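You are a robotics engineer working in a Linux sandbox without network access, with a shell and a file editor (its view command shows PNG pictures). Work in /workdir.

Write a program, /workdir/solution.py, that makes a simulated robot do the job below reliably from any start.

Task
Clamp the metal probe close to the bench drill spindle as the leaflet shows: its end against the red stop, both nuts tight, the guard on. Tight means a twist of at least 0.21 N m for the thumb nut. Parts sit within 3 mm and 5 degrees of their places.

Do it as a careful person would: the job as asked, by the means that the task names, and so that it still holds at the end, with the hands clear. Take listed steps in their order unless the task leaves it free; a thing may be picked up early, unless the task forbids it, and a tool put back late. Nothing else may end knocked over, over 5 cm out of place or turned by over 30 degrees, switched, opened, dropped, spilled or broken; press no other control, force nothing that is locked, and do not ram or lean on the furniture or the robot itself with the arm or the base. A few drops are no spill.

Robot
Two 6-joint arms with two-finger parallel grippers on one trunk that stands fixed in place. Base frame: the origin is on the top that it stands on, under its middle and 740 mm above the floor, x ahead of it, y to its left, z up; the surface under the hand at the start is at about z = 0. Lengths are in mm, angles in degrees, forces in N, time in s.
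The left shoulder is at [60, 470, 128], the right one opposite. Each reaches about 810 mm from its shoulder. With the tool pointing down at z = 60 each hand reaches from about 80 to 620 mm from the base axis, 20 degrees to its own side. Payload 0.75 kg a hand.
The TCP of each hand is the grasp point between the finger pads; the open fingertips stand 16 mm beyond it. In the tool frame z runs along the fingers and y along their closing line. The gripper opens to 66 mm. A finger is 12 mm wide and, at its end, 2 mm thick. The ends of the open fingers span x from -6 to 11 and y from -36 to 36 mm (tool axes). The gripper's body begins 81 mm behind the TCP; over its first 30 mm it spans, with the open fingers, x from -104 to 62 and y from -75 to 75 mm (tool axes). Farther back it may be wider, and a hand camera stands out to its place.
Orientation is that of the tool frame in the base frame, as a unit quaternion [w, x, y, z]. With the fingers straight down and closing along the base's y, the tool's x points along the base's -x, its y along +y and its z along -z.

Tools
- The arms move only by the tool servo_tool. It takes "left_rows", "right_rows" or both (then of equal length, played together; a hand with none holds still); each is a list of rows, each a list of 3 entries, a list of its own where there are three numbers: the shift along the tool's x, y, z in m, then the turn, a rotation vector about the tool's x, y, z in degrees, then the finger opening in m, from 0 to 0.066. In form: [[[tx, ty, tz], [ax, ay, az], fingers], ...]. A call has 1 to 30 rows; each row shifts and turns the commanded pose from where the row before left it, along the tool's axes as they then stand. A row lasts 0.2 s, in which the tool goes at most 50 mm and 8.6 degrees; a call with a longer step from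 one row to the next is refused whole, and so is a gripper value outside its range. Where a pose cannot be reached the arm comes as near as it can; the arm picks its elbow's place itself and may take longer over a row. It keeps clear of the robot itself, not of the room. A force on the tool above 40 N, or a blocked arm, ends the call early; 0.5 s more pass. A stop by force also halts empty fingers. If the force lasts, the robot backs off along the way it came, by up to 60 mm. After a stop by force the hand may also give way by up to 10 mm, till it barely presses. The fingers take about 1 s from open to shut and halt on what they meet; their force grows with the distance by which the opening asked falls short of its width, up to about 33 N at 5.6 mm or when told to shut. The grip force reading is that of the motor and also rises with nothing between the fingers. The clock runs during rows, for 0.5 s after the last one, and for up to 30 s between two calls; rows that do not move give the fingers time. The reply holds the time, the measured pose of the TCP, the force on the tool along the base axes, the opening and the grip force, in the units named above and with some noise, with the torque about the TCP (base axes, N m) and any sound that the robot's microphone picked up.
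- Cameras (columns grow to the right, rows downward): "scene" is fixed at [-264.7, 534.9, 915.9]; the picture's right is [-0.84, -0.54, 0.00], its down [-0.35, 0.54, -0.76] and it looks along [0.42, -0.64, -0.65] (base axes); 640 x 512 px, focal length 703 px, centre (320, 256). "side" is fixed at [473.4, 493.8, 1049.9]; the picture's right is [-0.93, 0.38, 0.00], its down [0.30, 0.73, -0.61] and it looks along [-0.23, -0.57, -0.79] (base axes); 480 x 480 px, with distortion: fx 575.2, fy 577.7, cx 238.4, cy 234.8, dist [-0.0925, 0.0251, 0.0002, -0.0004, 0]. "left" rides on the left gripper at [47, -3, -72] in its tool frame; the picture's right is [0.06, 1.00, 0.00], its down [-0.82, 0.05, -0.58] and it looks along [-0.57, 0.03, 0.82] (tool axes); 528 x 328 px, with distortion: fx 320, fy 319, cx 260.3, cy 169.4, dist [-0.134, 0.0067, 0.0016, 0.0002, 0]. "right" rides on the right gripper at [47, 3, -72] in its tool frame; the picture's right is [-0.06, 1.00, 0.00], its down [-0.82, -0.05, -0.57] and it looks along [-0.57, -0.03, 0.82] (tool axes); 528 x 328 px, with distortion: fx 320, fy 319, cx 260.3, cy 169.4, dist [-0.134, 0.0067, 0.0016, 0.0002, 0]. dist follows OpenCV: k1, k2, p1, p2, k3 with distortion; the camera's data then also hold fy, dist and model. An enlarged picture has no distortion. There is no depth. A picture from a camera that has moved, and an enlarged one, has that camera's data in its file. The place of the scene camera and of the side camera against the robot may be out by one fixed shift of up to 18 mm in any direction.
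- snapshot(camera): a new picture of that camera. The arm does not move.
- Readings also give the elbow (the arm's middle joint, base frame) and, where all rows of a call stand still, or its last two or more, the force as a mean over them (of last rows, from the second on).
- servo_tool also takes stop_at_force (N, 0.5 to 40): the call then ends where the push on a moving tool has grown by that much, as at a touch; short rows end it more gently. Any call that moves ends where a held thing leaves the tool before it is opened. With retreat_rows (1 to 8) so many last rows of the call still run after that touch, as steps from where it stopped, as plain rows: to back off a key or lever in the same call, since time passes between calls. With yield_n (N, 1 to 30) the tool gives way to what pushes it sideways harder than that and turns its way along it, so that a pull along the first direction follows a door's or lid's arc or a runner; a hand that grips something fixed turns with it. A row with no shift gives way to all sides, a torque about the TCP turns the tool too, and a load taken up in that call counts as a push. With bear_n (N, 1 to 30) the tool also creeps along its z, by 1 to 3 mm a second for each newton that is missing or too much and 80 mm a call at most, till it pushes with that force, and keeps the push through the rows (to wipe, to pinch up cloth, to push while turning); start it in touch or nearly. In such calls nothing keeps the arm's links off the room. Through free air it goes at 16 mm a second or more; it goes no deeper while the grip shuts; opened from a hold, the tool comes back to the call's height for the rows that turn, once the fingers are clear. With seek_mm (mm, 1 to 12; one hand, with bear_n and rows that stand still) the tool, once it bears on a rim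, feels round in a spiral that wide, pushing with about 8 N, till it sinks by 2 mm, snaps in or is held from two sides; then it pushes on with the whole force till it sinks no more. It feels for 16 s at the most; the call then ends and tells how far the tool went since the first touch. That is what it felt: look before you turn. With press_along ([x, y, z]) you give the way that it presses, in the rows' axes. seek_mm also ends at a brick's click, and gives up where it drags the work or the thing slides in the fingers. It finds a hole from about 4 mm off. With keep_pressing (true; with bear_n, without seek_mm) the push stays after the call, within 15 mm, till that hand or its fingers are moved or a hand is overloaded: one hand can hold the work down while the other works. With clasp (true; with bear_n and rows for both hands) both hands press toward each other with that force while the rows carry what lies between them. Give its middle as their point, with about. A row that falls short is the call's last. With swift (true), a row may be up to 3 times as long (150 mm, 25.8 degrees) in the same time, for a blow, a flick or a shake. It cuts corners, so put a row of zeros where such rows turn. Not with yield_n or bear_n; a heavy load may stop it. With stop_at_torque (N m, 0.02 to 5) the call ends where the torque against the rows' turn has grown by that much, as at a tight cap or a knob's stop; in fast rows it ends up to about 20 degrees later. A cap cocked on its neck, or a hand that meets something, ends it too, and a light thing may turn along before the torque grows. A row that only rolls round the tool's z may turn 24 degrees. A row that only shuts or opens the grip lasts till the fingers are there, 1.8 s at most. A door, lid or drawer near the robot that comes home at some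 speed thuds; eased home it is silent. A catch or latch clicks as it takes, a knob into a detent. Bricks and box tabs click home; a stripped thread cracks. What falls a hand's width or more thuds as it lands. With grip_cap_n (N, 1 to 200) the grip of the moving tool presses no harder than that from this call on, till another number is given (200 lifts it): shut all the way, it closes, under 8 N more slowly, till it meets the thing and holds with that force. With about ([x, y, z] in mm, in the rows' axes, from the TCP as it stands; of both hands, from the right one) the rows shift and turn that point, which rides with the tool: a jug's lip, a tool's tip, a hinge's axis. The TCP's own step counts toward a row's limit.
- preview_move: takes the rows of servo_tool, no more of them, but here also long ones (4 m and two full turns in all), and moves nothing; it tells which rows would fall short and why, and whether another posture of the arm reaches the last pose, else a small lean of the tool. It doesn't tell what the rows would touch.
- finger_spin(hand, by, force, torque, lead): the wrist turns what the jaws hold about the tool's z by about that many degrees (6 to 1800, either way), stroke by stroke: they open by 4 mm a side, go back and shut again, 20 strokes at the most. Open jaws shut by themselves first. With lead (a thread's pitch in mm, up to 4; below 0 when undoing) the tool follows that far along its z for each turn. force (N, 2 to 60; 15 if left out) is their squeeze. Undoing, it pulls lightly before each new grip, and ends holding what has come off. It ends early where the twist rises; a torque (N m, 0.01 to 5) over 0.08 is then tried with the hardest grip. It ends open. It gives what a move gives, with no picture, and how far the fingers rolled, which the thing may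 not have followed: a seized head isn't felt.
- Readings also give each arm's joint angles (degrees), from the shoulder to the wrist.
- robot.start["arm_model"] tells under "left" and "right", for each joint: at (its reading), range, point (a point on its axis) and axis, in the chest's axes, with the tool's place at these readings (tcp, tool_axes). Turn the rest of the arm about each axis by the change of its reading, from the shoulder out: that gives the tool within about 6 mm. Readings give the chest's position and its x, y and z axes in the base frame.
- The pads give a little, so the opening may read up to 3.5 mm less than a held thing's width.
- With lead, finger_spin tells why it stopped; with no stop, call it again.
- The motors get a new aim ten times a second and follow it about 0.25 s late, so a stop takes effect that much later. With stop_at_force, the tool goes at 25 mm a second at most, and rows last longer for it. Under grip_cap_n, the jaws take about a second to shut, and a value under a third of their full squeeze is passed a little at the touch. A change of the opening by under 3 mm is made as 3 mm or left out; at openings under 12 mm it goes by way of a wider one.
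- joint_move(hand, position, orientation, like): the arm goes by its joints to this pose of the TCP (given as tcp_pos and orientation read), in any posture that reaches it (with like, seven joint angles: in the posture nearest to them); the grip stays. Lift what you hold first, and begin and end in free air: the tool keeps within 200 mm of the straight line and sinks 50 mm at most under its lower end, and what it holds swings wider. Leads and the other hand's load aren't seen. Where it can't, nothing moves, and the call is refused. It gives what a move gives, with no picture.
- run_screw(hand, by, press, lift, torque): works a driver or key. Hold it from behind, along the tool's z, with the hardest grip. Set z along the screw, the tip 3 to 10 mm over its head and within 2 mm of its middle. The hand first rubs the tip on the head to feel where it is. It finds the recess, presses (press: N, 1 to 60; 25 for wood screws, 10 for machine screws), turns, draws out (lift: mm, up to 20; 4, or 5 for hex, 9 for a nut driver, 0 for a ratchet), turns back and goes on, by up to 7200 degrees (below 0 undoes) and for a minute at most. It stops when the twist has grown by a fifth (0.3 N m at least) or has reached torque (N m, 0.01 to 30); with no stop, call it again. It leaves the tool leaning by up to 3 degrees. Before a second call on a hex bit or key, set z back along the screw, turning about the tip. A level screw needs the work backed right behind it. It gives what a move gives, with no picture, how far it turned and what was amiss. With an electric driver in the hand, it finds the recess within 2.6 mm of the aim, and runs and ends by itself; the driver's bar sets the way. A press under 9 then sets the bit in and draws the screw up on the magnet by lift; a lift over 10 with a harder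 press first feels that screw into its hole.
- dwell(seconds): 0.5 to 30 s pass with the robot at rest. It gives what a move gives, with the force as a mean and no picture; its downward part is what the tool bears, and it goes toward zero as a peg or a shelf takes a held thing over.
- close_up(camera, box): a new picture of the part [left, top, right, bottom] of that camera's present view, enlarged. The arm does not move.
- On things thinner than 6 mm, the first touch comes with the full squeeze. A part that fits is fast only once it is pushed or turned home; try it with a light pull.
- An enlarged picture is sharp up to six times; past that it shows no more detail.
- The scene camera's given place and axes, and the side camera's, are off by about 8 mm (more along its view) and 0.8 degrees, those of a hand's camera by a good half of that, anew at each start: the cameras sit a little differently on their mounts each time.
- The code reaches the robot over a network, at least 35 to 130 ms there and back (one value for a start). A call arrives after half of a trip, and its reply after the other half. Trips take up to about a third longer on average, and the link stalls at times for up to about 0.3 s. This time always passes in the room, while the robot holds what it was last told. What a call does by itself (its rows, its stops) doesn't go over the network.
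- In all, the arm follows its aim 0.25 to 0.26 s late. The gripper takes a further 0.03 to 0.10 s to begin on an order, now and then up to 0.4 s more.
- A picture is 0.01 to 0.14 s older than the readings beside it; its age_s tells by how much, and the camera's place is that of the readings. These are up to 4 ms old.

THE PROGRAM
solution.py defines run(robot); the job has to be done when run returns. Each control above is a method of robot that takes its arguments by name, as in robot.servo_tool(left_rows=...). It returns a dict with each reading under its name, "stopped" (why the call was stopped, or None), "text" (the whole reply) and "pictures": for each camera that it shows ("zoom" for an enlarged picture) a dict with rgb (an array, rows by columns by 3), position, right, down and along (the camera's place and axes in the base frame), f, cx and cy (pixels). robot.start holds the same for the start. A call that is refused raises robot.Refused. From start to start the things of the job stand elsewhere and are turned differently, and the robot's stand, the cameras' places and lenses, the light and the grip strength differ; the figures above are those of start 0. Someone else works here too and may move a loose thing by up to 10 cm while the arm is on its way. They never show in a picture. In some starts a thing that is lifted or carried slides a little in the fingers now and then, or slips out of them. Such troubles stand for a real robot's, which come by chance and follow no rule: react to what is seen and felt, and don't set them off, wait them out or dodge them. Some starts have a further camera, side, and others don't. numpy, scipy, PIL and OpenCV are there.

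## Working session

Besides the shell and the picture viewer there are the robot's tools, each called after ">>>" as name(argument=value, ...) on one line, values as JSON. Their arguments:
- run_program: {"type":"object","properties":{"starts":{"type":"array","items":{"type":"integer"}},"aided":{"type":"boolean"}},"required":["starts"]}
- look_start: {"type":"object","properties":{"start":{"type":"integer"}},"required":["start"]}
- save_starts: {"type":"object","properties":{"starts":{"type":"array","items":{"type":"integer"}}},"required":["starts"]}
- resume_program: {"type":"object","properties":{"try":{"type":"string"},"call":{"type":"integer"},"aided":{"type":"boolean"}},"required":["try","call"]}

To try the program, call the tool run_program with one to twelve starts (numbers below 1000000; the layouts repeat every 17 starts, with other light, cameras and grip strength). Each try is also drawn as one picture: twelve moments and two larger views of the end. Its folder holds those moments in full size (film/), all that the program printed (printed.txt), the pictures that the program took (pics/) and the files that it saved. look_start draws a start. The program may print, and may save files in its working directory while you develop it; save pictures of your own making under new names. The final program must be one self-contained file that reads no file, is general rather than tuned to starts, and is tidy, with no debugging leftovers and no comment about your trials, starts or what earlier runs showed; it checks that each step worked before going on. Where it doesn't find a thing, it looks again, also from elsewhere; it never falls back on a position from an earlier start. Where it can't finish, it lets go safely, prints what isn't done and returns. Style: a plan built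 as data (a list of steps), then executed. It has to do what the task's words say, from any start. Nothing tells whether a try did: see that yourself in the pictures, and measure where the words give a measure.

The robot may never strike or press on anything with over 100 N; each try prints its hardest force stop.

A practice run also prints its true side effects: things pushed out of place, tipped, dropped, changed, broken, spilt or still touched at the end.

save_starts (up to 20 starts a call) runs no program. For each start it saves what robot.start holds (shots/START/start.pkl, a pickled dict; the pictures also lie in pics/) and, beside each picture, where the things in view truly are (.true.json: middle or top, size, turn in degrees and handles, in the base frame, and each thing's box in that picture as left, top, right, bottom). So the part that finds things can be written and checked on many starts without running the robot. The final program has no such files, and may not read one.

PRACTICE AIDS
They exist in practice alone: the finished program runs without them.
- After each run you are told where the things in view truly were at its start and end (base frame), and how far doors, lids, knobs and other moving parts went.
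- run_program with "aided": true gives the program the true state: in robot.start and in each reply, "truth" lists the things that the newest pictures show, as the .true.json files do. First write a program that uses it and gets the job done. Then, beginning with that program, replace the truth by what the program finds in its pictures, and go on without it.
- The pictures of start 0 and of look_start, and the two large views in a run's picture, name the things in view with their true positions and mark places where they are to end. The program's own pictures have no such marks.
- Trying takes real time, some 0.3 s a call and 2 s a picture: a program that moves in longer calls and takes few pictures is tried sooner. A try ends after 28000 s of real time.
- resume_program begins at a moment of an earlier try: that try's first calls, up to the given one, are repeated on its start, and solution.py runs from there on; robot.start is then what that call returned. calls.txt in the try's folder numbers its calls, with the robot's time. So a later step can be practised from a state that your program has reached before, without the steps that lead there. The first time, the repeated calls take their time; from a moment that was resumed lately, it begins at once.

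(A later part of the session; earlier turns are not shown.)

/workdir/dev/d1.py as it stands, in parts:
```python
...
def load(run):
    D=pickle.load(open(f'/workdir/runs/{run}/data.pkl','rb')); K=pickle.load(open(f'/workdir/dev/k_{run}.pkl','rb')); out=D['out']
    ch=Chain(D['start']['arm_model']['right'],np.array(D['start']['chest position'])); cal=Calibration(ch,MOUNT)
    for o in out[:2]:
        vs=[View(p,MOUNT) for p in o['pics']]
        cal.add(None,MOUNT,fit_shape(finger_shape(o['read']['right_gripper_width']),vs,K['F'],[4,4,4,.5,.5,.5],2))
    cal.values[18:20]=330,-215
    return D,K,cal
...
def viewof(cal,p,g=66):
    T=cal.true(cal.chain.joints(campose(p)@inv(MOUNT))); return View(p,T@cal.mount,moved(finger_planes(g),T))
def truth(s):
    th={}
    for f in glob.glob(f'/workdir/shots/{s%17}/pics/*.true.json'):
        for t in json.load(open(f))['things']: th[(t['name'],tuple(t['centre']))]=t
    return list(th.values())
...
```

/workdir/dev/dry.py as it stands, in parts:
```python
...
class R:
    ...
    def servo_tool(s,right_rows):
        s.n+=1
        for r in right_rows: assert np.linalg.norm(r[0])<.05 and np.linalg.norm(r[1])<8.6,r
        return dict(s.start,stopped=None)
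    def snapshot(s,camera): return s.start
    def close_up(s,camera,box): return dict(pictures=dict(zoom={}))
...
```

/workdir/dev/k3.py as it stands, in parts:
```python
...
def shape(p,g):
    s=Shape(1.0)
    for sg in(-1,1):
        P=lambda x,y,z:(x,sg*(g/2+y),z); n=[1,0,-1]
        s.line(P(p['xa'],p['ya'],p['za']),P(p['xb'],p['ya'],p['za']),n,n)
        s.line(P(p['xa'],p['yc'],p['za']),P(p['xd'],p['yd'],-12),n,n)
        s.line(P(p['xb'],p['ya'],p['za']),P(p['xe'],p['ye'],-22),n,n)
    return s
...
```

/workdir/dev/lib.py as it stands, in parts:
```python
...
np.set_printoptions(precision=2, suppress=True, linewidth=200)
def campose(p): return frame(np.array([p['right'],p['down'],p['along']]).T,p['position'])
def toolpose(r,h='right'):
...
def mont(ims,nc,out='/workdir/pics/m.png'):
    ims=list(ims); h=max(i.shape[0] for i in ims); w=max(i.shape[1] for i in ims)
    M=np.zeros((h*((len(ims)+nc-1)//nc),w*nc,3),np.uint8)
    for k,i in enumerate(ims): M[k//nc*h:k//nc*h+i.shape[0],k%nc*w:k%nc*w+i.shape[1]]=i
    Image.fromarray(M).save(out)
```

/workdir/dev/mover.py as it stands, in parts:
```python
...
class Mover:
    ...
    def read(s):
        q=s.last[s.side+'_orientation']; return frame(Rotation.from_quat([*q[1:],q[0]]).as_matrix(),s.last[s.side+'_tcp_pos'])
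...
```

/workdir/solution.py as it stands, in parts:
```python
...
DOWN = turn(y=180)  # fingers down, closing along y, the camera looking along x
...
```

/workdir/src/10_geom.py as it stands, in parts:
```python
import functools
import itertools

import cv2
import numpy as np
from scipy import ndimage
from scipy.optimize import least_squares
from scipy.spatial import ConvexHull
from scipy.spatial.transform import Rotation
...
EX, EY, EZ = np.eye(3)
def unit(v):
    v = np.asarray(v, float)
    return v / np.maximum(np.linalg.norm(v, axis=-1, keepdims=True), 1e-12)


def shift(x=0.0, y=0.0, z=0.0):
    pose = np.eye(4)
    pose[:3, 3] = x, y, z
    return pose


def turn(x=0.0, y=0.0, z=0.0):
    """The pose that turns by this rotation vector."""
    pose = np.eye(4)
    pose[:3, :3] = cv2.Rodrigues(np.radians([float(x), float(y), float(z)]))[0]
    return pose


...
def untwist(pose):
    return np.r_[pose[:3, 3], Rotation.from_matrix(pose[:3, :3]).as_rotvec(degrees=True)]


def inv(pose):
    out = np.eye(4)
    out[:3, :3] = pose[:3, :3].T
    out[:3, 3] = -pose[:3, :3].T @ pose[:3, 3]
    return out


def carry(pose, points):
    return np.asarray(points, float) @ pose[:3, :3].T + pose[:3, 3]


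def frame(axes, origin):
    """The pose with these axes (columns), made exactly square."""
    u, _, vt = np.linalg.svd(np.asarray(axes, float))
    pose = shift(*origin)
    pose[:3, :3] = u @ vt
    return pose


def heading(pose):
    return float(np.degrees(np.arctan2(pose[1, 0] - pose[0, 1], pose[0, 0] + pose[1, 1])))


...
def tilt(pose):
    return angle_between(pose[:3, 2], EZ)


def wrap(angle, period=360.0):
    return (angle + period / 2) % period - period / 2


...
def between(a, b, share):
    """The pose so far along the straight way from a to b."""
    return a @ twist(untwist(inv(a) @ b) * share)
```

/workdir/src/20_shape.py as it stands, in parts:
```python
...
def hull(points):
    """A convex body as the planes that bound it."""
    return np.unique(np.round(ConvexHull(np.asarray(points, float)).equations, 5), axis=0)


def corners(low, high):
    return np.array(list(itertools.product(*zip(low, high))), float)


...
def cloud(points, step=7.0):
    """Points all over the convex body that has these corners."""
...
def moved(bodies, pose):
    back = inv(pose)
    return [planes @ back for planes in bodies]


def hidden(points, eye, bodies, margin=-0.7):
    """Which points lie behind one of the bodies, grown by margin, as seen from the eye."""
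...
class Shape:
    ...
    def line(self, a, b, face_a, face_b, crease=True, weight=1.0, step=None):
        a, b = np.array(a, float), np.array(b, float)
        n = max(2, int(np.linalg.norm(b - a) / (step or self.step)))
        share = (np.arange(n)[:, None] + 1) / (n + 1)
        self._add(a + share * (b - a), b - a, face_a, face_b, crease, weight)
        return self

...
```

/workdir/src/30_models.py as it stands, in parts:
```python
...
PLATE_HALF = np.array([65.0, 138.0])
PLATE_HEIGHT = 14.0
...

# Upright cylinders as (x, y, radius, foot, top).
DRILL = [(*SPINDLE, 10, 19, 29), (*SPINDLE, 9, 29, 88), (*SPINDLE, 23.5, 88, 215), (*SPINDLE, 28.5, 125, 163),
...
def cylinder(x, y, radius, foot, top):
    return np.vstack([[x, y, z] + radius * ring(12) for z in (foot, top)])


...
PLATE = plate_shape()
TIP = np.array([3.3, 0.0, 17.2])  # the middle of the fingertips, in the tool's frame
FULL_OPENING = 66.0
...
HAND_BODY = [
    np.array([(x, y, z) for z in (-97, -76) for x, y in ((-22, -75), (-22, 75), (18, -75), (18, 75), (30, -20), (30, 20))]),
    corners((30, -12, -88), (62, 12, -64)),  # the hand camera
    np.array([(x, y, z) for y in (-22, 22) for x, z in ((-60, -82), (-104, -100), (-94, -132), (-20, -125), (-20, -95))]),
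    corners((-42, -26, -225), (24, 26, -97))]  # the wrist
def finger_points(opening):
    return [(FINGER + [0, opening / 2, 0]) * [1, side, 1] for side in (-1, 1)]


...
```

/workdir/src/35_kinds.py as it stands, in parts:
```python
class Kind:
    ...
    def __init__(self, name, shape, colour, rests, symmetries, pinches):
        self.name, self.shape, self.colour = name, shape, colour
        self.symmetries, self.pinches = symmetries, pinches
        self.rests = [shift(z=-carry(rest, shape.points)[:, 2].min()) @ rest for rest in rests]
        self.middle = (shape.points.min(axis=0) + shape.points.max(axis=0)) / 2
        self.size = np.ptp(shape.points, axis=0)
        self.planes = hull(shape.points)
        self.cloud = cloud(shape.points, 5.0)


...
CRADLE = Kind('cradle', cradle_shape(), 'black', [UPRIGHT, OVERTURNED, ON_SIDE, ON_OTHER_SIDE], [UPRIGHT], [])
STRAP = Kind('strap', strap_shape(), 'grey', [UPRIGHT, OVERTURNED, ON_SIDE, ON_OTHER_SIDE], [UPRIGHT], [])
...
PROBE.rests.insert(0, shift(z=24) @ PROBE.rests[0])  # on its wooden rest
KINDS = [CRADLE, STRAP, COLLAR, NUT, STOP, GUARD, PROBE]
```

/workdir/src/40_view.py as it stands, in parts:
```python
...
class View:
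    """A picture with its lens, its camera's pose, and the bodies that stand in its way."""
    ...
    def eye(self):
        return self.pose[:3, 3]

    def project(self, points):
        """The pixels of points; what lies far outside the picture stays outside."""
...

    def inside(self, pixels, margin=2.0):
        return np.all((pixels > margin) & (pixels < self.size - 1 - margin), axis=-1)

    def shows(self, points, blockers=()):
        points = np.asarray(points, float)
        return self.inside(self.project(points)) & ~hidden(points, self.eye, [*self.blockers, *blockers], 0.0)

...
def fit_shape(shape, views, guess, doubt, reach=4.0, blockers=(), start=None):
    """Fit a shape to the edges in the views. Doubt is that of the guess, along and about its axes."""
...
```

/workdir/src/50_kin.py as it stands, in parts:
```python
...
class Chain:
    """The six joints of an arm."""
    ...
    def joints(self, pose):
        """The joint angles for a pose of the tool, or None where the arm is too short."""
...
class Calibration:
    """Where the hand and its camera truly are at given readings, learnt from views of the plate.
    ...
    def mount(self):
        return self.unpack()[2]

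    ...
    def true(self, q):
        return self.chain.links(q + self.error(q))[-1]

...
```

View /workdir/pics/m.png

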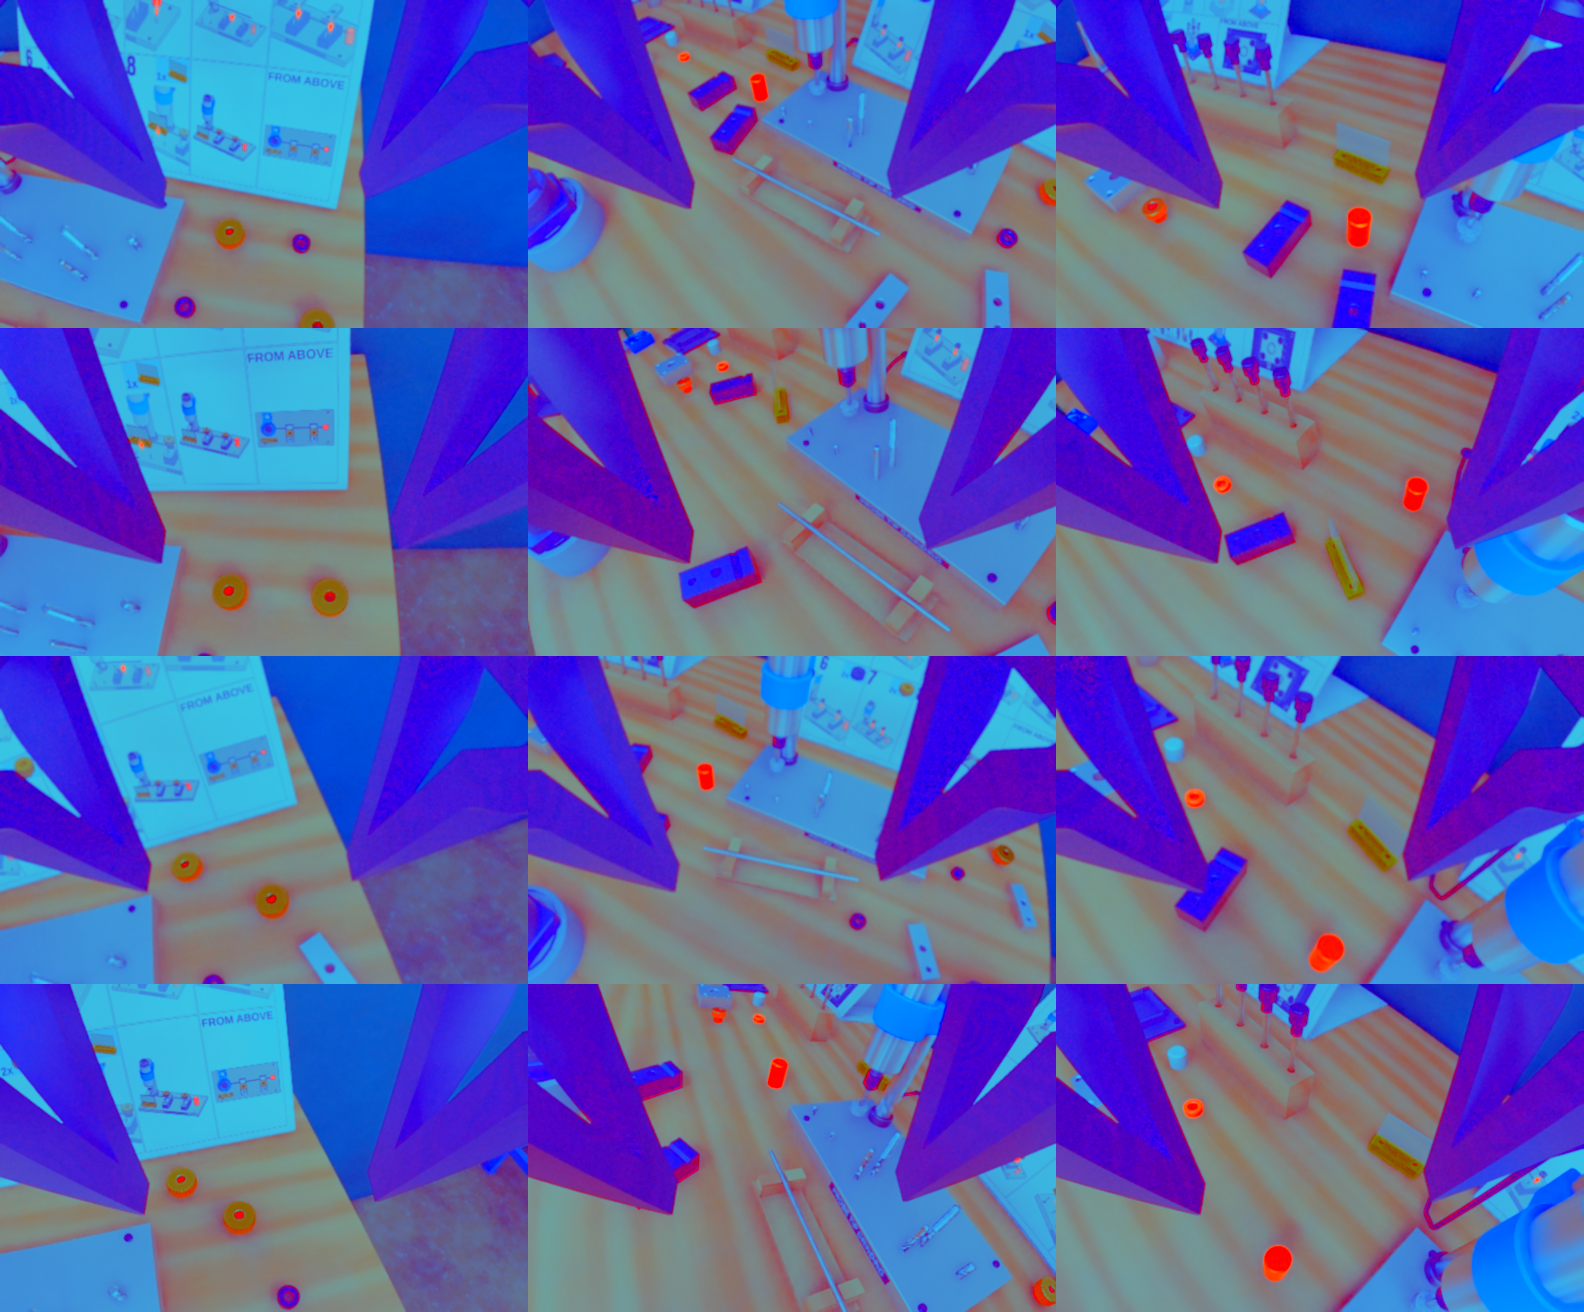

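```bash
cd /workdir; python3 - <<'E'
s=open('src/40_view.py').read()
s=s.replace('''    def inside(self''','''    def ground(self, pixels, height):
        """Where the rays through pixels meet the level of this height; rays that rise end far off."""
        bent = (np.asarray(pixels, float) - self.centre) / self.focal
        flat = cv2.undistortPoints(bent.reshape(-1, 1, 2), np.eye(3), self.dist).reshape(bent.shape)
        rays = flat @ self.pose[:3, :2].T + self.pose[:3, 2]
        return self.eye + rays * (height - self.eye[2]) / np.minimum(rays[..., 2:], -0.02)

    def grid(self, step):
        return np.stack(np.meshgrid(*(np.arange(step / 2, n, step) for n in self.size)), axis=-1)

    @functools.cached_property
    def colours(self):
        """Masks of the kit's colours, judged against the wood of the bench."""
        r, g, b = np.log(self.smooth + 4).transpose(2, 0, 1)
        warm, red, bright = r - b, r - g, (r + g + b) / 3
        wood = (warm > 0.5) & (warm < 1.3) & (red > 0.17) & (red < 0.5) & (r > 4.2)
        usual = [np.median(v[wood]) for v in (warm, red, bright)] if wood.mean() > 0.01 else (0.8, 0.27, 4.6)
        warm, red, bright = warm - usual[0], red - usual[1], bright - usual[2]
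        return {'black': (bright < -0.85) & (warm < 0.2), 'grey': (warm < -0.4 * usual[0]) & (bright > -0.6),
                'red': red > 0.65, 'yellow': (warm > 0.55) & (red < 0.65)}

    def inside(self''')
open('src/40_view.py','w').write(s)
E
cat > src/45_find.py <<'E'
# --------------------------------------------------------------------------- finding things

BENCH = np.array([(-20.0, -620.0), (560.0, 230.0)])  # the corners of the part of the bench that is searched
LYING = [4, 4, 1, 1, 1, 8]  # the doubt in the pose of a thing that lies on the bench, in the bench's axes


def in_axes(doubt, axes):
    """The spread that this doubt along and about other axes has in a thing's own; axes: its pose in those."""
    both = np.kron(np.eye(2), axes[:3, :3])
    return both.T @ np.diag(np.square(doubt)) @ both


def best_fit(shape, views, guesses, doubt, reach, blockers=()):
    fits = [fit_shape(shape, views, guess, in_axes(doubt, guess), reach, blockers) for guess in guesses]
    return max(fits, key=lambda fit: fit.score * fit.support)


def match_outline(signs, inside, rim):
    """The best score (up to 2) and place of a patch that is of the colour inside and not on its rim."""
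    kernel = (inside / max(inside.sum(), 1) - rim / max(rim.sum(), 1)).astype(np.float32)
    scores = cv2.filter2D(signs, -1, kernel, borderType=cv2.BORDER_CONSTANT)
    row, column = np.unravel_index(scores.argmax(), scores.shape)
    return float(scores[row, column]), row, column


def find_plate(view):
    """The plate's fit in a view, with no idea of where it stands."""
    step = 4.0
    xs, ys = (np.arange(low, high, step) for low, high in BENCH.T)
    points = np.stack([*np.meshgrid(xs, ys, indexing='ij'), np.full((len(xs), len(ys)), PLATE_HEIGHT)], axis=-1)
    columns, rows = np.clip(view.project(points).round().astype(int), 0, view.size - 1).transpose(2, 0, 1)
    seen = view.shows(points.reshape(-1, 3)).reshape(rows.shape)
    signs = (seen * np.where(view.colours['grey'][rows, columns], 1, -1)).astype(np.float32)
    patch = np.stack(np.meshgrid(*[np.arange(-180, 181, step)] * 2, indexing='ij'), axis=-1)
    found = []
    for yaw in range(-90, 90, 3):
        out = (np.abs(patch @ turn(z=yaw)[:2, :2]) - PLATE_HALF).max(axis=-1)
        found.append((*match_outline(signs, out < 0, (out > 0) & (out < 20)), yaw))
    _, i, j, yaw = max(found)
    guesses = [shift(xs[i], ys[j], PLATE_HEIGHT) @ turn(z=yaw + flip) for flip in (0, 180)]
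    return max((best_fit(PLATE, [view], guesses, [25, 25, 20, 5, 5, 6], reach) for reach in (12, 6)),
               key=lambda fit: fit.support)


def open_pixels(view, blockers):
    """The mask of the pixels that show the searched part of the bench."""
    points = view.ground(view.grid(4), 1.0)
    free = np.all((points[..., :2] > BENCH[0]) & (points[..., :2] < BENCH[1]), axis=-1)
    free &= ~hidden(points.reshape(-1, 3), view.eye, [*view.blockers, *blockers], 1.0).reshape(free.shape)
    return cv2.resize(free.astype(np.uint8), tuple(view.size), interpolation=cv2.INTER_NEAREST) > 0


def silhouette(view, kind, pose):
    """The outline of a part's coloured body, in pixels."""
    return cv2.convexHull(view.project(carry(pose, kind.painted)).astype(np.float32))[:, 0]


def poses_for_blob(view, kind, signs, box, centre, level):
    """The poses in which a part of this kind would best fill a blob, each with its score."""
    left, top, width, height = box
    out = []
    for rest in kind.rests:
        rest = shift(z=level) @ rest
        middle = carry(rest, kind.painted).mean(axis=0)
        place = view.ground(centre, middle[2])
        spans = np.sort(np.ptp(carry(rest, kind.painted), axis=0)[:2])
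        turns = [0] if kind.round and abs(rest[2, 2]) > 0.9 else np.arange(0, 180, min(12, 70 * spans[0] / spans[1]))
        found = []
        for yaw in turns:
            pose = shift(*place) @ turn(z=yaw) @ shift(*-middle) @ rest
            outline = silhouette(view, kind, pose) - centre
            if not 0.25 < width * height / max(np.prod(np.ptp(outline, axis=0)), 1) < 12:
                continue
            half = int(np.abs(outline).max()) + 5
            inside = np.zeros((2 * half + 1,) * 2, np.uint8)
            cv2.fillConvexPoly(inside, np.int32((outline + half) * 16), 1, shift=4)
            inside = cv2.erode(inside, np.ones((2, 2), np.uint8)) if inside.sum() > 150 * 9 else inside
            rim = cv2.dilate(inside, np.ones((7, 7), np.uint8)) - inside
            x, y = max(left - 8, 0), max(top - 8, 0)
            score, row, column = match_outline(signs[y:top + height + 8, x:left + width + 8], inside, rim)
            found.append((score, shift(*view.ground((x + column, y + row), middle[2]) - place) @ pose))
        if found:
            out.append(max(found, key=lambda item: item[0]))
    return out


def find_parts(view, kind, blockers, level=0.0):
    """The fits of all that look like a part of this kind, lying on this level."""
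    free = open_pixels(view, blockers)
    mask = view.colours[kind.colour] & free
    signs = (free * np.where(mask, 1, -1)).astype(np.float32)
    count, _, boxes, centres = cv2.connectedComponentsWithStats(
        cv2.morphologyEx(mask.astype(np.uint8), cv2.MORPH_CLOSE, np.ones((3, 3), np.uint8)))
    out = []
    for k in range(1, count):
        if boxes[k, 4] < 40:
            continue
        matches = poses_for_blob(view, kind, signs, boxes[k, :4], centres[k], level)
        top = max([score for score, _ in matches], default=0.0)
        guesses = [pose for score, pose in matches if score > max(1.0, top - 0.25)]
        guesses += [spun(pose, kind.middle, 180) for pose in guesses if not (kind.round and abs(pose[2, 2]) > 0.9)]
        if guesses:
            fit = best_fit(kind.shape, [view], guesses, LYING, 3.0, blockers)
            fit.likeness = top
            out.append(fit)
    return out


def spun(pose, point, angle):
    """The pose turned about the upright through one of its points."""
    centre = carry(pose, point)
    return shift(*centre) @ turn(z=angle) @ shift(*-centre) @ pose


E
python3 - <<'E'
s=open('/workdir/src/35_kinds.py').read()
s=s.replace("        self.planes = hull","        self.round = len(symmetries) > 2\n        self.painted = shape.points\n        self.planes = hull")
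s=s.replace("KINDS = [","GUARD.painted = corners((-8, -31, 0), (8, 31, 13.6))\nKINDS = [")
open('/workdir/src/35_kinds.py','w').write(s)
E
cat > dev/d2.py <<'E'
__name__='x'; exec(open('/workdir/dev/d1.py').read())
import time
NM={'cradle':'probe cradle','strap':'strap clamp','collar':'clamp collar','thumb nut':'thumb nut','end stop':'end stop','guard':'spark guard','probe':'short metal probe'}
for run in sys.argv[1:]:
    D,K,cal=load(run); cal.values=pickle.load(open(f'/workdir/dev/cal_{run}.pkl','rb')); th=truth(int(run.split('start')[1]))
    bl=moved(PLATE.bodies,cal.plate)+[hull(cylinder(60,-470,60,0,200)),hull(cylinder(0,0,50,0,700))]
    rows={}; t=time.time()
    for n,o in enumerate(D['out']):
        if o['kind']!='survey': continue
        v=viewof(cal,o['pics'][0])
        for kind in KINDS:
            for f in find_parts(v,kind,bl):
                c=carry(f.pose,kind.middle); tt=min((x for x in th if x['name']==NM[kind.name]),key=lambda x:np.linalg.norm(c-x['centre'])); e=c-tt['centre']; d=np.linalg.norm(c-v.eye)
                if np.linalg.norm(e[:2])<25: rows.setdefault((kind.name,tuple(tt['centre'])),[]).append(f"[{d:.0f} {f.likeness:.1f} {f.score:.2f} t{tilt(f.pose):.0f} e{e[0]:.0f},{e[1]:.0f},{e[2]:.0f}"+(f" y{wrap(heading(f.pose)-tt['yaw']-90):.0f}]" if kind in (CRADLE,STRAP) else ']'))
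                else: rows.setdefault((kind.name,'FALSE'),[]).append(f"[{n}: {c[0]:.0f},{c[1]:.0f} {f.likeness:.1f} {f.score:.2f} t{tilt(f.pose):.0f}]")
    print(run,time.time()-t)
    for k in sorted(rows,key=str): print('  ',k[0],k[1] if k[1]=='FALSE' else '',*rows[k])
E
python3 dev/d2.py 008_start1 008_start3
```

```text
008_start1 14.223266839981079
   collar FALSE [5: 241,54 1.0 0.49 t90] [6: 244,-39 1.0 0.41 t90] [6: 266,-49 1.1 0.36 t90] [7: 262,-47 1.0 0.31 t90]
   collar  [319 1.7 0.57 t0 e4,3,-1] [395 1.5 0.56 t0 e3,3,-1] [356 1.6 0.64 t1 e2,4,-1] [380 1.5 0.57 t0 e3,4,-1]
   collar  [329 1.7 0.59 t0 e4,5,-1] [448 1.3 0.59 t0 e3,5,-1] [456 1.3 0.57 t0 e4,6,-1]
   cradle  [423 1.6 0.67 t1 e2,4,-2 y1] [357 1.6 0.67 t1 e1,3,-2 y1] [295 1.7 0.68 t1 e2,4,-2 y1] [364 1.7 0.70 t0 e2,3,-2 y1]
   cradle  [500 1.6 0.63 t1 e0,3,-2 y1] [419 1.1 0.62 t180 e-0,2,-1 y82] [307 1.7 0.70 t0 e1,3,-2 y0] [332 1.3 0.65 t1 e0,3,-1 y0] [419 1.7 0.62 t1 e1,4,-2 y-0]
   end stop  [469 1.7 0.64 t1 e1,4,-1] [397 1.1 0.65 t1 e1,4,-1] [301 1.7 0.68 t1 e2,4,-2] [314 1.7 0.62 t1 e2,4,-1] [388 1.1 0.63 t1 e2,4,-1]
   guard  [528 1.7 0.58 t1 e-0,3,-0] [350 1.7 0.57 t1 e1,4,-1] [353 1.7 0.57 t1 e0,4,-1]
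   probe  [428 1.5 0.66 t90 e10,23,-24] [347 1.7 0.63 t90 e13,9,-24]
   strap FALSE [6: 533,204 1.1 0.33 t90]
   strap  [358 1.6 0.58 t180 e4,2,-1 y-163] [296 1.1 0.74 t179 e3,2,-1 y-3]
   strap  [364 1.8 0.64 t1 e4,3,-1 y0] [323 1.3 0.68 t180 e4,3,-0 y175] [374 1.0 0.71 t0 e4,3,-0 y1]
   thumb nut FALSE [4: 385,-9 1.2 0.31 t179] [5: 379,-13 1.2 0.31 t1] [5: 235,171 1.3 0.38 t1] [6: 236,175 1.1 0.30 t179] [6: 381,-8 1.1 0.23 t90] [7: 381,-13 1.1 0.26 t89]
   thumb nut  [404 1.7 0.58 t0 e3,5,-1] [440 1.4 0.53 t1 e4,6,-1]
   thumb nut  [331 1.8 0.54 t0 e4,4,-1] [435 1.6 0.57 t0 e3,4,-1] [413 1.7 0.55 t1 e3,5,-1]
008_start3 14.044983625411987
   collar FALSE [3: 194,-565 1.4 0.21 t90] [3: 486,-552 1.0 0.33 t89] [4: 297,86 1.2 0.38 t90] [6: 529,208 1.3 0.40 t91]
   collar  [373 1.6 0.52 t0 e7,-2,-1]
   collar  [413 1.4 0.51 t0 e6,-4,-1] [464 1.2 0.51 t1 e6,-3,-1]
   cradle  [363 1.7 0.68 t1 e11,-3,-2 y-0] [313 1.6 0.71 t1 e11,-3,-3 y-0]
   cradle  [413 1.5 0.58 t0 e12,-4,-2 y0] [296 1.4 0.67 t0 e12,-3,-3 y-0] [500 1.6 0.62 t1 e12,-3,-3 y-2]
   end stop  [469 1.5 0.63 t89 e16,0,-8] [376 1.2 0.59 t1 e11,-3,-1] [274 1.6 0.57 t1 e11,-3,-1] [314 1.6 0.59 t1 e11,-4,-1] [417 1.5 0.61 t2 e11,-4,-1]
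   guard  [551 1.8 0.57 t1 e9,-6,-0] [437 1.1 0.58 t1 e10,-5,-0] [337 1.8 0.55 t1 e10,-5,-1] [377 1.8 0.58 t1 e11,-5,-2]
   probe  [388 1.7 0.81 t90 e23,-4,-24]
   strap FALSE [3: 120,-546 1.1 0.23 t180] [4: 53,-2 1.1 0.26 t90]
   strap  [381 1.8 0.56 t0 e7,-1,-0 y-1] [389 1.6 0.57 t179 e8,-1,-1 y110]
   strap  [277 1.1 0.74 t1 e6,-3,-1 y-0] [393 1.6 0.62 t179 e6,-3,-1 y44] [492 1.4 0.31 t90 e3,1,5 y4]
   thumb nut FALSE [4: 414,-17 1.2 0.34 t179] [5: 414,-17 1.1 0.27 t179] [5: 252,169 1.3 0.38 t180] [6: 414,-15 1.1 0.25 t179] [7: 412,-21 1.2 0.26 t1] [7: 245,165 1.3 0.38 t1]
   thumb nut  [293 1.8 0.56 t0 e5,-3,-2] [427 1.7 0.58 t0 e5,-3,-1] [520 1.2 0.57 t2 e4,-1,-0]
   thumb nut  [333 1.7 0.52 t0 e6,-4,-1] [477 1.5 0.53 t0 e6,-4,-1]
```

```bash
cd /workdir; grep -ho '{"name": "small probe rest[^}]*}' shots/2/pics/*.true.json | head -1; cat > dev/v6.py <<'E'
exec(open('/workdir/dev/lib.py').read())
ims=[]
for n,j in (('rest0',1),('strap1',1),('strap0',1),('nut1',1),('guard0',1),('collar0',1)):
    d=pickle.load(open(f'runs/007_start0/{n}.pkl','rb')); ims.append(d['pics'][j]['rgb'][::-1,::-1])
def wire(im,v,pts,c,k=1):
    H=ConvexHull(pts); px=v.project(pts)
    for i,s in enumerate(H.simplices):
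        for j,n in enumerate(H.neighbors[i]):
            if H.equations[i,:3]@H.equations[n,:3]<.999:
                a,b=np.delete(s,j); cv2.line(im,tuple(np.int32((px[a]+.5)*k)),tuple(np.int32((px[b]+.5)*k)),c,1,cv2.LINE_AA)
for s,cam in ((0,'scene'),(11,'scene'),(4,'scene')):
    st=pickle.load(open(f'shots/{s}/start.pkl','rb')); p=st['pictures'][cam]; v=View(p,campose(p)); im=cv2.resize(np.uint8(255*(p['rgb']/255)**.6),None,fx=2,fy=2)
    for b in ((60,-470,115,0,25),(60,-470,55,0,170),(0,0,45,0,60),(0,0,30,0,600)): wire(im,v,cylinder(*b),(0,255,0),2)
    c=np.int32(v.project([60,-470,60])*2); c=np.clip(c,[264,164],[1280-264,1024-164]); ims.append(im[c[1]-164:c[1]+164,c[0]-264:c[0]+264])
mont(ims,3)
E
python3 dev/v6.py
```

```text
{"name": "small probe rest", "centre": [206.0, -243.0, 14.0], "size": [140.0, 44.0, 28.0], "yaw": -84.0, "tilt": 0, "foot_top_z": [0.0, 28.0]}
```

View /workdir/pics/m.png

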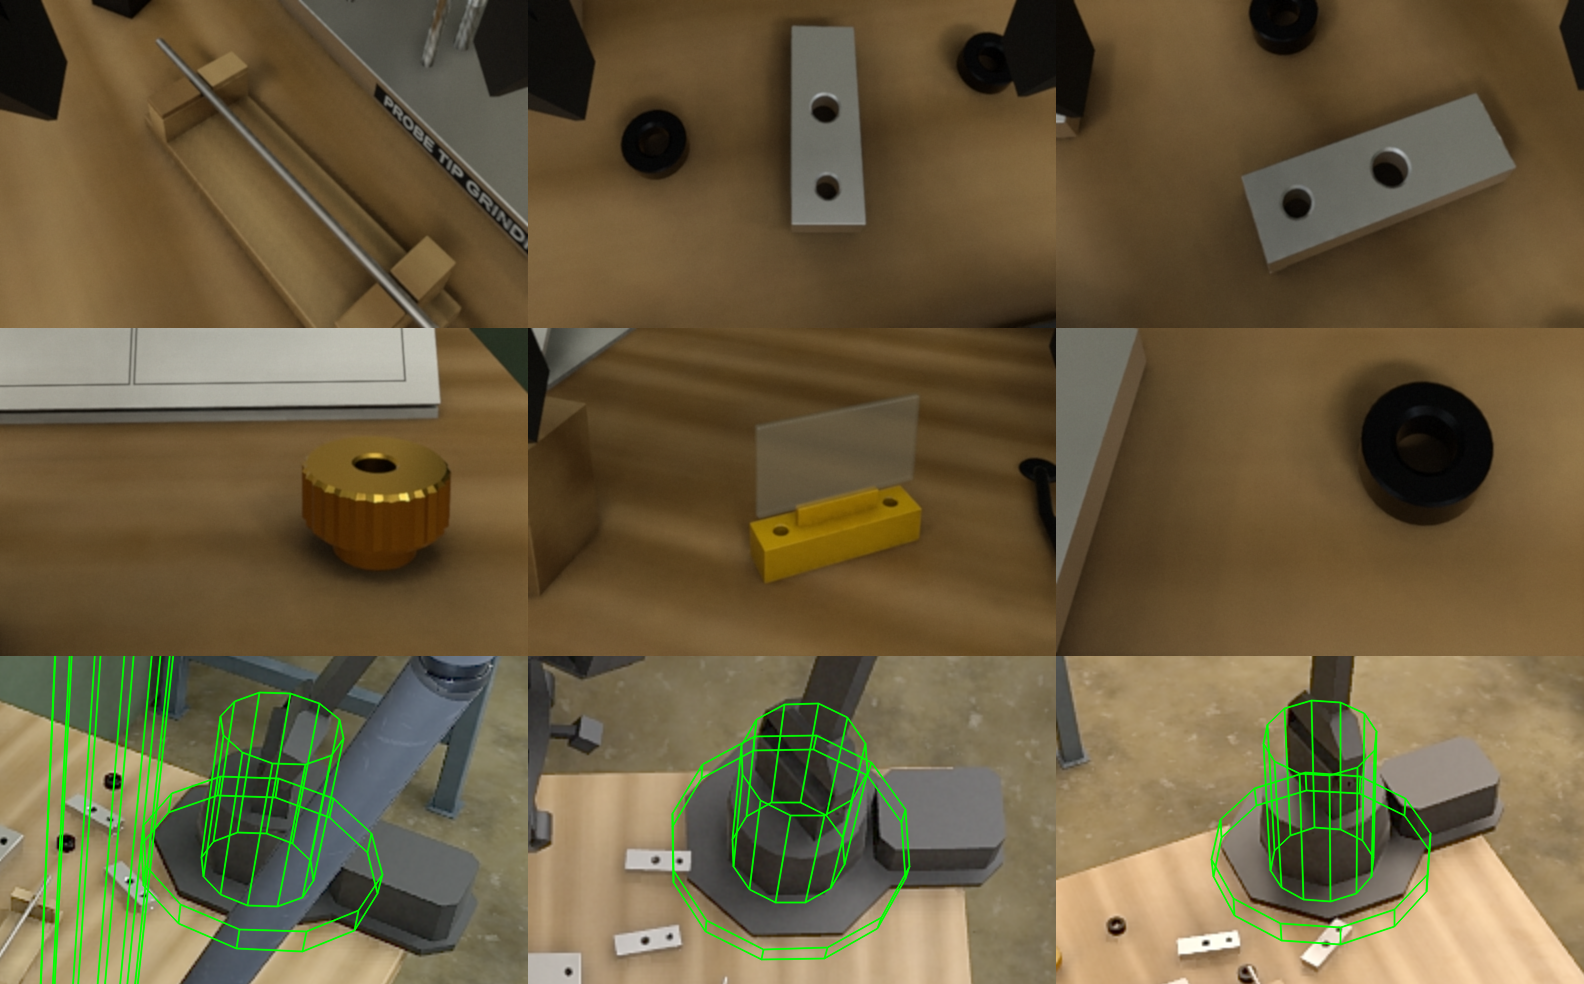

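```bash
cd /workdir; cat > src/60_room.py <<'E'
# --------------------------------------------------------------------------- keeping clear


def gap(bodies, pose, points):
    """How far the points keep from the bodies at this pose, at the least."""
    local = np.c_[carry(inv(pose), points), np.ones(len(points))].T
    return min((planes @ local).max(axis=0).min(initial=np.inf) for planes in bodies)


BODY_PLANES = [hull(points) for points in HAND_BODY]
BODY_CORNERS = np.vstack(HAND_BODY)


@functools.lru_cache(None)
def finger_planes(opening):
    return [hull(points) for points in finger_points(opening)]


class Solid:
    """Something that is in the way of the hand and of its camera."""

    def __init__(self, points, bodies, pose):
        self.points, self.bodies, self.pose = points, bodies, pose

    @classmethod
    def of(cls, bodies, pose=np.eye(4), step=10.0):
        return cls(np.vstack([cloud(points, step) for points in bodies]), [hull(points) for points in bodies], pose)


class Part(Solid):
    def __init__(self, kind, pose, merit=0.0):
        super().__init__(kind.cloud, kind.shape.bodies, pose)
        self.kind, self.merit, self.mounted = kind, merit, False

    @property
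    def middle(self):
        return carry(self.pose, self.kind.middle)


class Room:
    """The fixed things by name and the parts, as far as they are known. No hand goes below the floor."""

    def __init__(self):
        self.fixed, self.parts = {}, []
        self.floor = TALLEST

    def solids(self, without):
        return [solid for solid in [*self.fixed.values(), *self.parts] if solid not in without]

    def points(self, *without):
        return np.vstack([carry(solid.pose, solid.points) for solid in self.solids(without)])

    def bodies(self, *without):
        return [body for solid in self.solids(without) for body in moved(solid.bodies, solid.pose)]


class Space:
    """The room that an arm has, with its fingers so far open and a load of points in them."""

    FOREARM_RADIUS = 42.0

    def __init__(self, chain, points, floor, opening, load=None):
        self.chain, self.points, self.floor = chain, points, floor
        ends = [*finger_points(round(opening)), *([] if load is None else [load])]
        self.end_planes = [hull(points) for points in ends]
        self.end_corners = np.vstack(ends)

    def gaps(self, pose):
        """The slack of the joints, and the room round the arm's body and round its fingers and load."""
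        slack = self.chain.slack(pose)
        if slack < 0:
            return np.array([slack, 0.0, 0.0])
        links = self.chain.links(self.chain.joints(pose))
        elbow, wrist = links[2][:3, 3], links[4][:3, 3]
        along = np.clip((self.points - elbow) @ (wrist - elbow) / self.chain.fore ** 2, 0, 1)
        forearm = np.linalg.norm(self.points - elbow - along[:, None] * (wrist - elbow), axis=1).min()
        near = self.points[np.linalg.norm(self.points - carry(pose, (0, 0, -80)), axis=1) < 200]
        body = min(gap(BODY_PLANES, pose, near), forearm - self.FOREARM_RADIUS,
                   carry(pose, BODY_CORNERS)[:, 2].min() - self.floor)
        ends = min(gap(self.end_planes, pose, near), carry(pose, self.end_corners)[:, 2].min() - self.floor)
        return np.array([slack, body, ends])

    def ease(self, poses):
        """How easily the arm works at all these poses: not at all below 0, with no worry at 12."""
        worst = 12.0
        for pose in poses:
            slack, body, ends = self.gaps(pose)
            worst = min(worst, 1.5 * (slack - 3), body - 6, 12 * (ends - 0.5))
            if worst < 0:
                break
        return worst

    def route(self, start, goal):
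        """Joint angles from start to goal between which straight moves of the joints are free, or None."""
        def room(q):
            return self.gaps(self.chain.links(q)[-1])

        wanted = np.array([3.0, 22.0, 22.0])
        at_ends = [np.minimum(room(q) - 1.5, wanted) for q in (start, goal)]

        def free(q):
            needs = [least + REACHES.dot(np.abs(q - end)) / 12 for least, end in zip(at_ends, (start, goal))]
            return np.all(room(q) >= np.min([wanted, *needs], axis=0))

        def passable(a, b):
            shares = np.linspace(0, 1, int(REACHES @ np.abs(b - a) / 15) + 3)[1:-1]
            return all(free(a + share * (b - a)) for share in sorted(shares, key=lambda s: abs(s - 0.5)))

        random = np.random.default_rng(0)
        nodes, known = [start, goal], {}
        for spread in (0, 8, 15, 25, 35, 45):
            tried = start + random.random((6 * spread, 1)) * (goal - start) + random.normal(0, spread, (6 * spread, 6))
            nodes += [q for q in tried if np.all(room(q) >= wanted)][:25]
            costs = np.linalg.norm((np.array(nodes)[:, None] - nodes) * REACHES, axis=2) + 20
            while True:
                for (i, j), ok in known.items():
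                    costs[i, j] = costs[j, i] = costs[i, j] * ok
                before = dijkstra(costs, indices=1, return_predecessors=True)[1]
                if before[0] < 0:
                    break
                way = [0]
                while way[-1] != 1:
                    way.append(before[way[-1]])
                for leg in zip(way, way[1:]):
                    if leg not in known:
                        known[leg] = passable(nodes[leg[0]], nodes[leg[1]])
                    if not known[leg]:
                        break
                else:
                    return [nodes[k] for k in way]
        return None


REACHES = np.array([7.0, 7.0, 6.0, 2.5, 3.5, 1.8])  # about how many mm the hand goes for a degree of each joint


E
python3 - <<'E'
s=open('/workdir/src/10_geom.py').read()
s=s.replace("from scipy.optimize import least_squares\n","from scipy.sparse.csgraph import dijkstra\n").replace("import itertools\n","import itertools\nfrom typing import Callable, NamedTuple\n")
open('/workdir/src/10_geom.py','w').write(s)
s=open('/workdir/src/30_models.py').read()
s=s.replace("# Upright cylinders as","TALLEST = 270.0  # nothing on the bench reaches higher\n\n# Upright cylinders as")
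open('/workdir/src/30_models.py','w').write(s)
s=open('/workdir/dev/lib.py').read()
open('/workdir/dev/lib.py','w').write("from scipy.optimize import least_squares\n"+s)
E
cat > src/70_arm.py <<'E'
# --------------------------------------------------------------------------- the arm


class Trouble(Exception):
    """A step did not work out."""


def camera_pose(picture):
    return frame(np.transpose([picture['right'], picture['down'], picture['along']]), picture['position'])


class Arm:
    """One arm and its camera. All poses that go in and out are true ones, as far as it is calibrated."""

    FRICTION = np.array([0.14, 0.36, 0.38, 0.17, 0.16, 0.13])  # by how much each moving joint trails its aim
    GAZE = unit((-0.43, 0.0, 0.9))  # the way from the camera to the middle of its free view

    def __init__(self, robot, side, room):
        self.robot, self.side, self.room = robot, side, room
        self.reply = robot.start
        self.chain = Chain(robot.start['arm_model'][side], np.array(robot.start['chest position']))
        self.calibration = Calibration(self.chain, inv(self.read()) @ camera_pose(robot.start['pictures'][side]))
        self.aim = self.read()
        self.opening = self.width
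        self.goal = self.chain.joints(self.aim)
        self.sag, self.drag = np.zeros(6), np.zeros(6)
        self.held, self.in_hand = None, None
        self.picture_readings = None

    # ----- readings

    def read(self):
        w, *vector = self.reply[f'{self.side}_orientation']
        return frame(Rotation.from_quat([*vector, w]).as_matrix(), self.reply[f'{self.side}_tcp_pos'])

    @property
    def readings(self):
        return self.chain.joints(self.read())

    @property
    def pose(self):
        return self.calibration.true(self.readings)

    @property
    def width(self):
        return self.reply[f'{self.side}_gripper_width']

    def space(self, opening=None, without=()):
        load = None if self.held is None else carry(self.in_hand, self.held.kind.shape.points)
        return Space(self.chain, self.room.points(self.held, *without), self.room.floor,
                     self.width if opening is None else opening, load)

    # ----- moving

    def aims(self, goals):
        """What to command so that the joints come to read these angles, one after the other."""
        out = []
        for q in goals:
            self.drag = np.clip(self.drag + (q - self.goal) / 0.1, -1, 1)
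            self.goal = q
            out.append(self.chain.links(q + self.sag + self.drag * self.FRICTION)[-1])
        return out

    def play(self, aims, **options):
        """Command these poses row by row; tell why the arm stopped early, if it did."""
        rows = []
        for aim in aims:
            step = untwist(inv(self.aim) @ aim)
            count = int(max(np.linalg.norm(step[:3]) / 48, np.linalg.norm(step[3:]) / 8.3)) + 1
            for pose in [between(self.aim, aim, (k + 1) / count) for k in range(count)]:
                step, self.aim = untwist(inv(self.aim) @ pose), pose
                rows.append([(step[:3] / 1000).tolist(), step[3:].tolist(), self.opening / 1000])
        for first in range(0, len(rows), 30):
            self.reply = self.robot.servo_tool(**{f'{self.side}_rows': rows[first:first + 30]}, **options)
            if self.reply['stopped']:
                log('STOP', self.reply['text'][:400])  #dev
                self.aim, self.goal = self.read(), self.readings
                return self.reply['stopped']
        return None

    def follow(self, poses, **options):
        if any(self.chain.joints(pose) is None for pose in poses):
            raise Trouble('a pose is out of reach')
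        return self.play(self.aims([self.calibration.readings(pose) for pose in poses]), **options)

    def line(self, start, end, pace):
        """Poses along a straight line, pace mm apart at most."""
        step = untwist(inv(start) @ end)
        count = int(max(np.linalg.norm(step[:3]), 3 * np.linalg.norm(step[3:])) / pace) + 1
        return [between(start, end, (k + 1) / count) for k in range(count)]

    def glide(self, *ends, pace=8.0, **options):
        """Go on from the last goal along straight lines."""
        corners = [self.calibration.true(self.goal), *ends]
        poses = [pose for a, b in zip(corners, ends) for pose in self.line(a, b, pace)]
        return self.follow(poses + poses[-1:], **options)

    def learn_sag(self, share=1.0):
        """In free air, take what the joints fall short by as their sag."""
        self.sag += share * np.clip(self.goal - self.readings, -2, 2)

    def travel(self, target):
        """Go to a pose through free air."""
        way = self.space().route(self.chain.joints(self.pose), self.chain.joints(target))
        if way is None:
            raise Trouble('there is no free way for the arm')
        poses = []
        for a, b in zip(way, way[1:]):
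            count = int(max(np.linalg.norm((b - a) * REACHES) / 30, np.abs(b - a).max() / 7)) + 2
            shares = np.linspace(0, 1, count + 1)[1:]
            shares = (shares + np.sin(shares * np.pi / 2) ** 2) / 2
            poses += [self.chain.links(a + share * (b - a))[-1] for share in [*shares, 1.0]]
        if self.follow(poses):
            raise Trouble('the arm met something on its way')
        self.learn_sag()

    def settle(self, target, way, point=TIP, tolerance=0.45):
        """Come to rest at a pose along a way, with the joints' friction taken up, till a point is on it."""
        goal = self.calibration.readings(target)
        back = self.calibration.readings(shift(*-10 * unit(way)) @ target) - goal
        back = np.where(np.abs(back) < 0.7, np.copysign(0.7, back), back)
        for attempt in range(9):
            if self.play(self.aims([goal + share * back for share in (1, 1, 0.6, 0.25, 0, 0, 0)])):
                raise Trouble('the arm met something')
            miss = carry(self.pose, point) - carry(target, point)
            along = miss @ unit(way)
            across = np.linalg.norm(miss - along * unit(way))
            turned = np.linalg.norm(untwist(inv(target) @ self.pose)[3:])
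            log('  settle', attempt, miss, round(turned, 2), self.sag)  #dev
            if across < tolerance * (1 + 0.1 * attempt) and abs(along) < 1.2 and turned < 0.6:
                return
            self.learn_sag(0.9 if attempt < 2 else 0.6)

    def grip(self, opening):
        """Set the fingers and give them time."""
        rows = 2 + int(abs(opening - self.width) / 16)
        self.opening = float(np.clip(opening, 0, FULL_OPENING))
        self.play([self.aim] * rows)

    # ----- looking

    def view(self, picture):
        camera = camera_pose(picture)
        camera[:3, 3] += self.picture_shift
        self.picture_readings = self.chain.joints(camera @ inv(self.calibration.given_mount))
        tool = self.calibration.true(self.picture_readings)
        blockers = moved(finger_planes(round(self.width)), tool)
        view = View(picture, tool @ self.calibration.mount, blockers)
        dump(view, tool, self)  #dev
        return view

    def look(self):
        picture = self.robot.snapshot(camera=self.side)['pictures'][self.side]
        self.picture_shift = (self.read() @ self.calibration.given_mount)[:3, 3] - picture['position']
        return self.view(picture)

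    def zoom(self, view, points, margin=12):
        """An enlarged picture of where these points lie in a view."""
        pixels = view.project(points)
        low, high = pixels.min(axis=0) - margin, pixels.max(axis=0) + margin
        half = view.size / 2 * np.clip(((high - low) / view.size).max(), 0.2, 1.0)
        middle = np.clip((low + high) / 2, half, view.size - half)
        box = [int(round(v)) for v in (*(middle - half), *(middle + half))]
        return self.view(self.robot.close_up(camera=self.side, box=box)['pictures']['zoom'])

    def viewpoint(self, point, distance, bearing=None, leans=(0, 15, 30)):
        """A free pose from which the camera sees a point, from this bearing if it can; or None."""
        space, bodies, here = self.space(), self.room.bodies(self.held), self.chain.joints(self.pose)
        options = []
        for yaw, lean, further in itertools.product(range(0, 360, 20), leans, (0, 50, 100)):
            pose = turn(z=yaw) @ turn(y=lean) @ DOWN
            pose = shift(*point - carry(pose, self.calibration.mount[:3, 3] + (distance + further) * self.GAZE)) @ pose
            if self.chain.slack(pose) > 6:
                off = np.linalg.norm((self.chain.joints(pose) - here) * REACHES) / 5 if bearing is None else abs(
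                    wrap(yaw - bearing))
                options.append((off + further + 2 * leans.index(lean), pose))
        for _, pose in sorted(options, key=lambda option: option[0]):
            eye = carry(pose, self.calibration.mount[:3, 3])
            if min(space.gaps(pose)[1:]) > 28 and not hidden((point + 45 * EZ)[None], eye, bodies, 5.0)[0]:
                return pose
        return None


E
sed -n 1,5p src/10_geom.py
```

```text
import functools
import itertools
from typing import Callable, NamedTuple

import cv2
```

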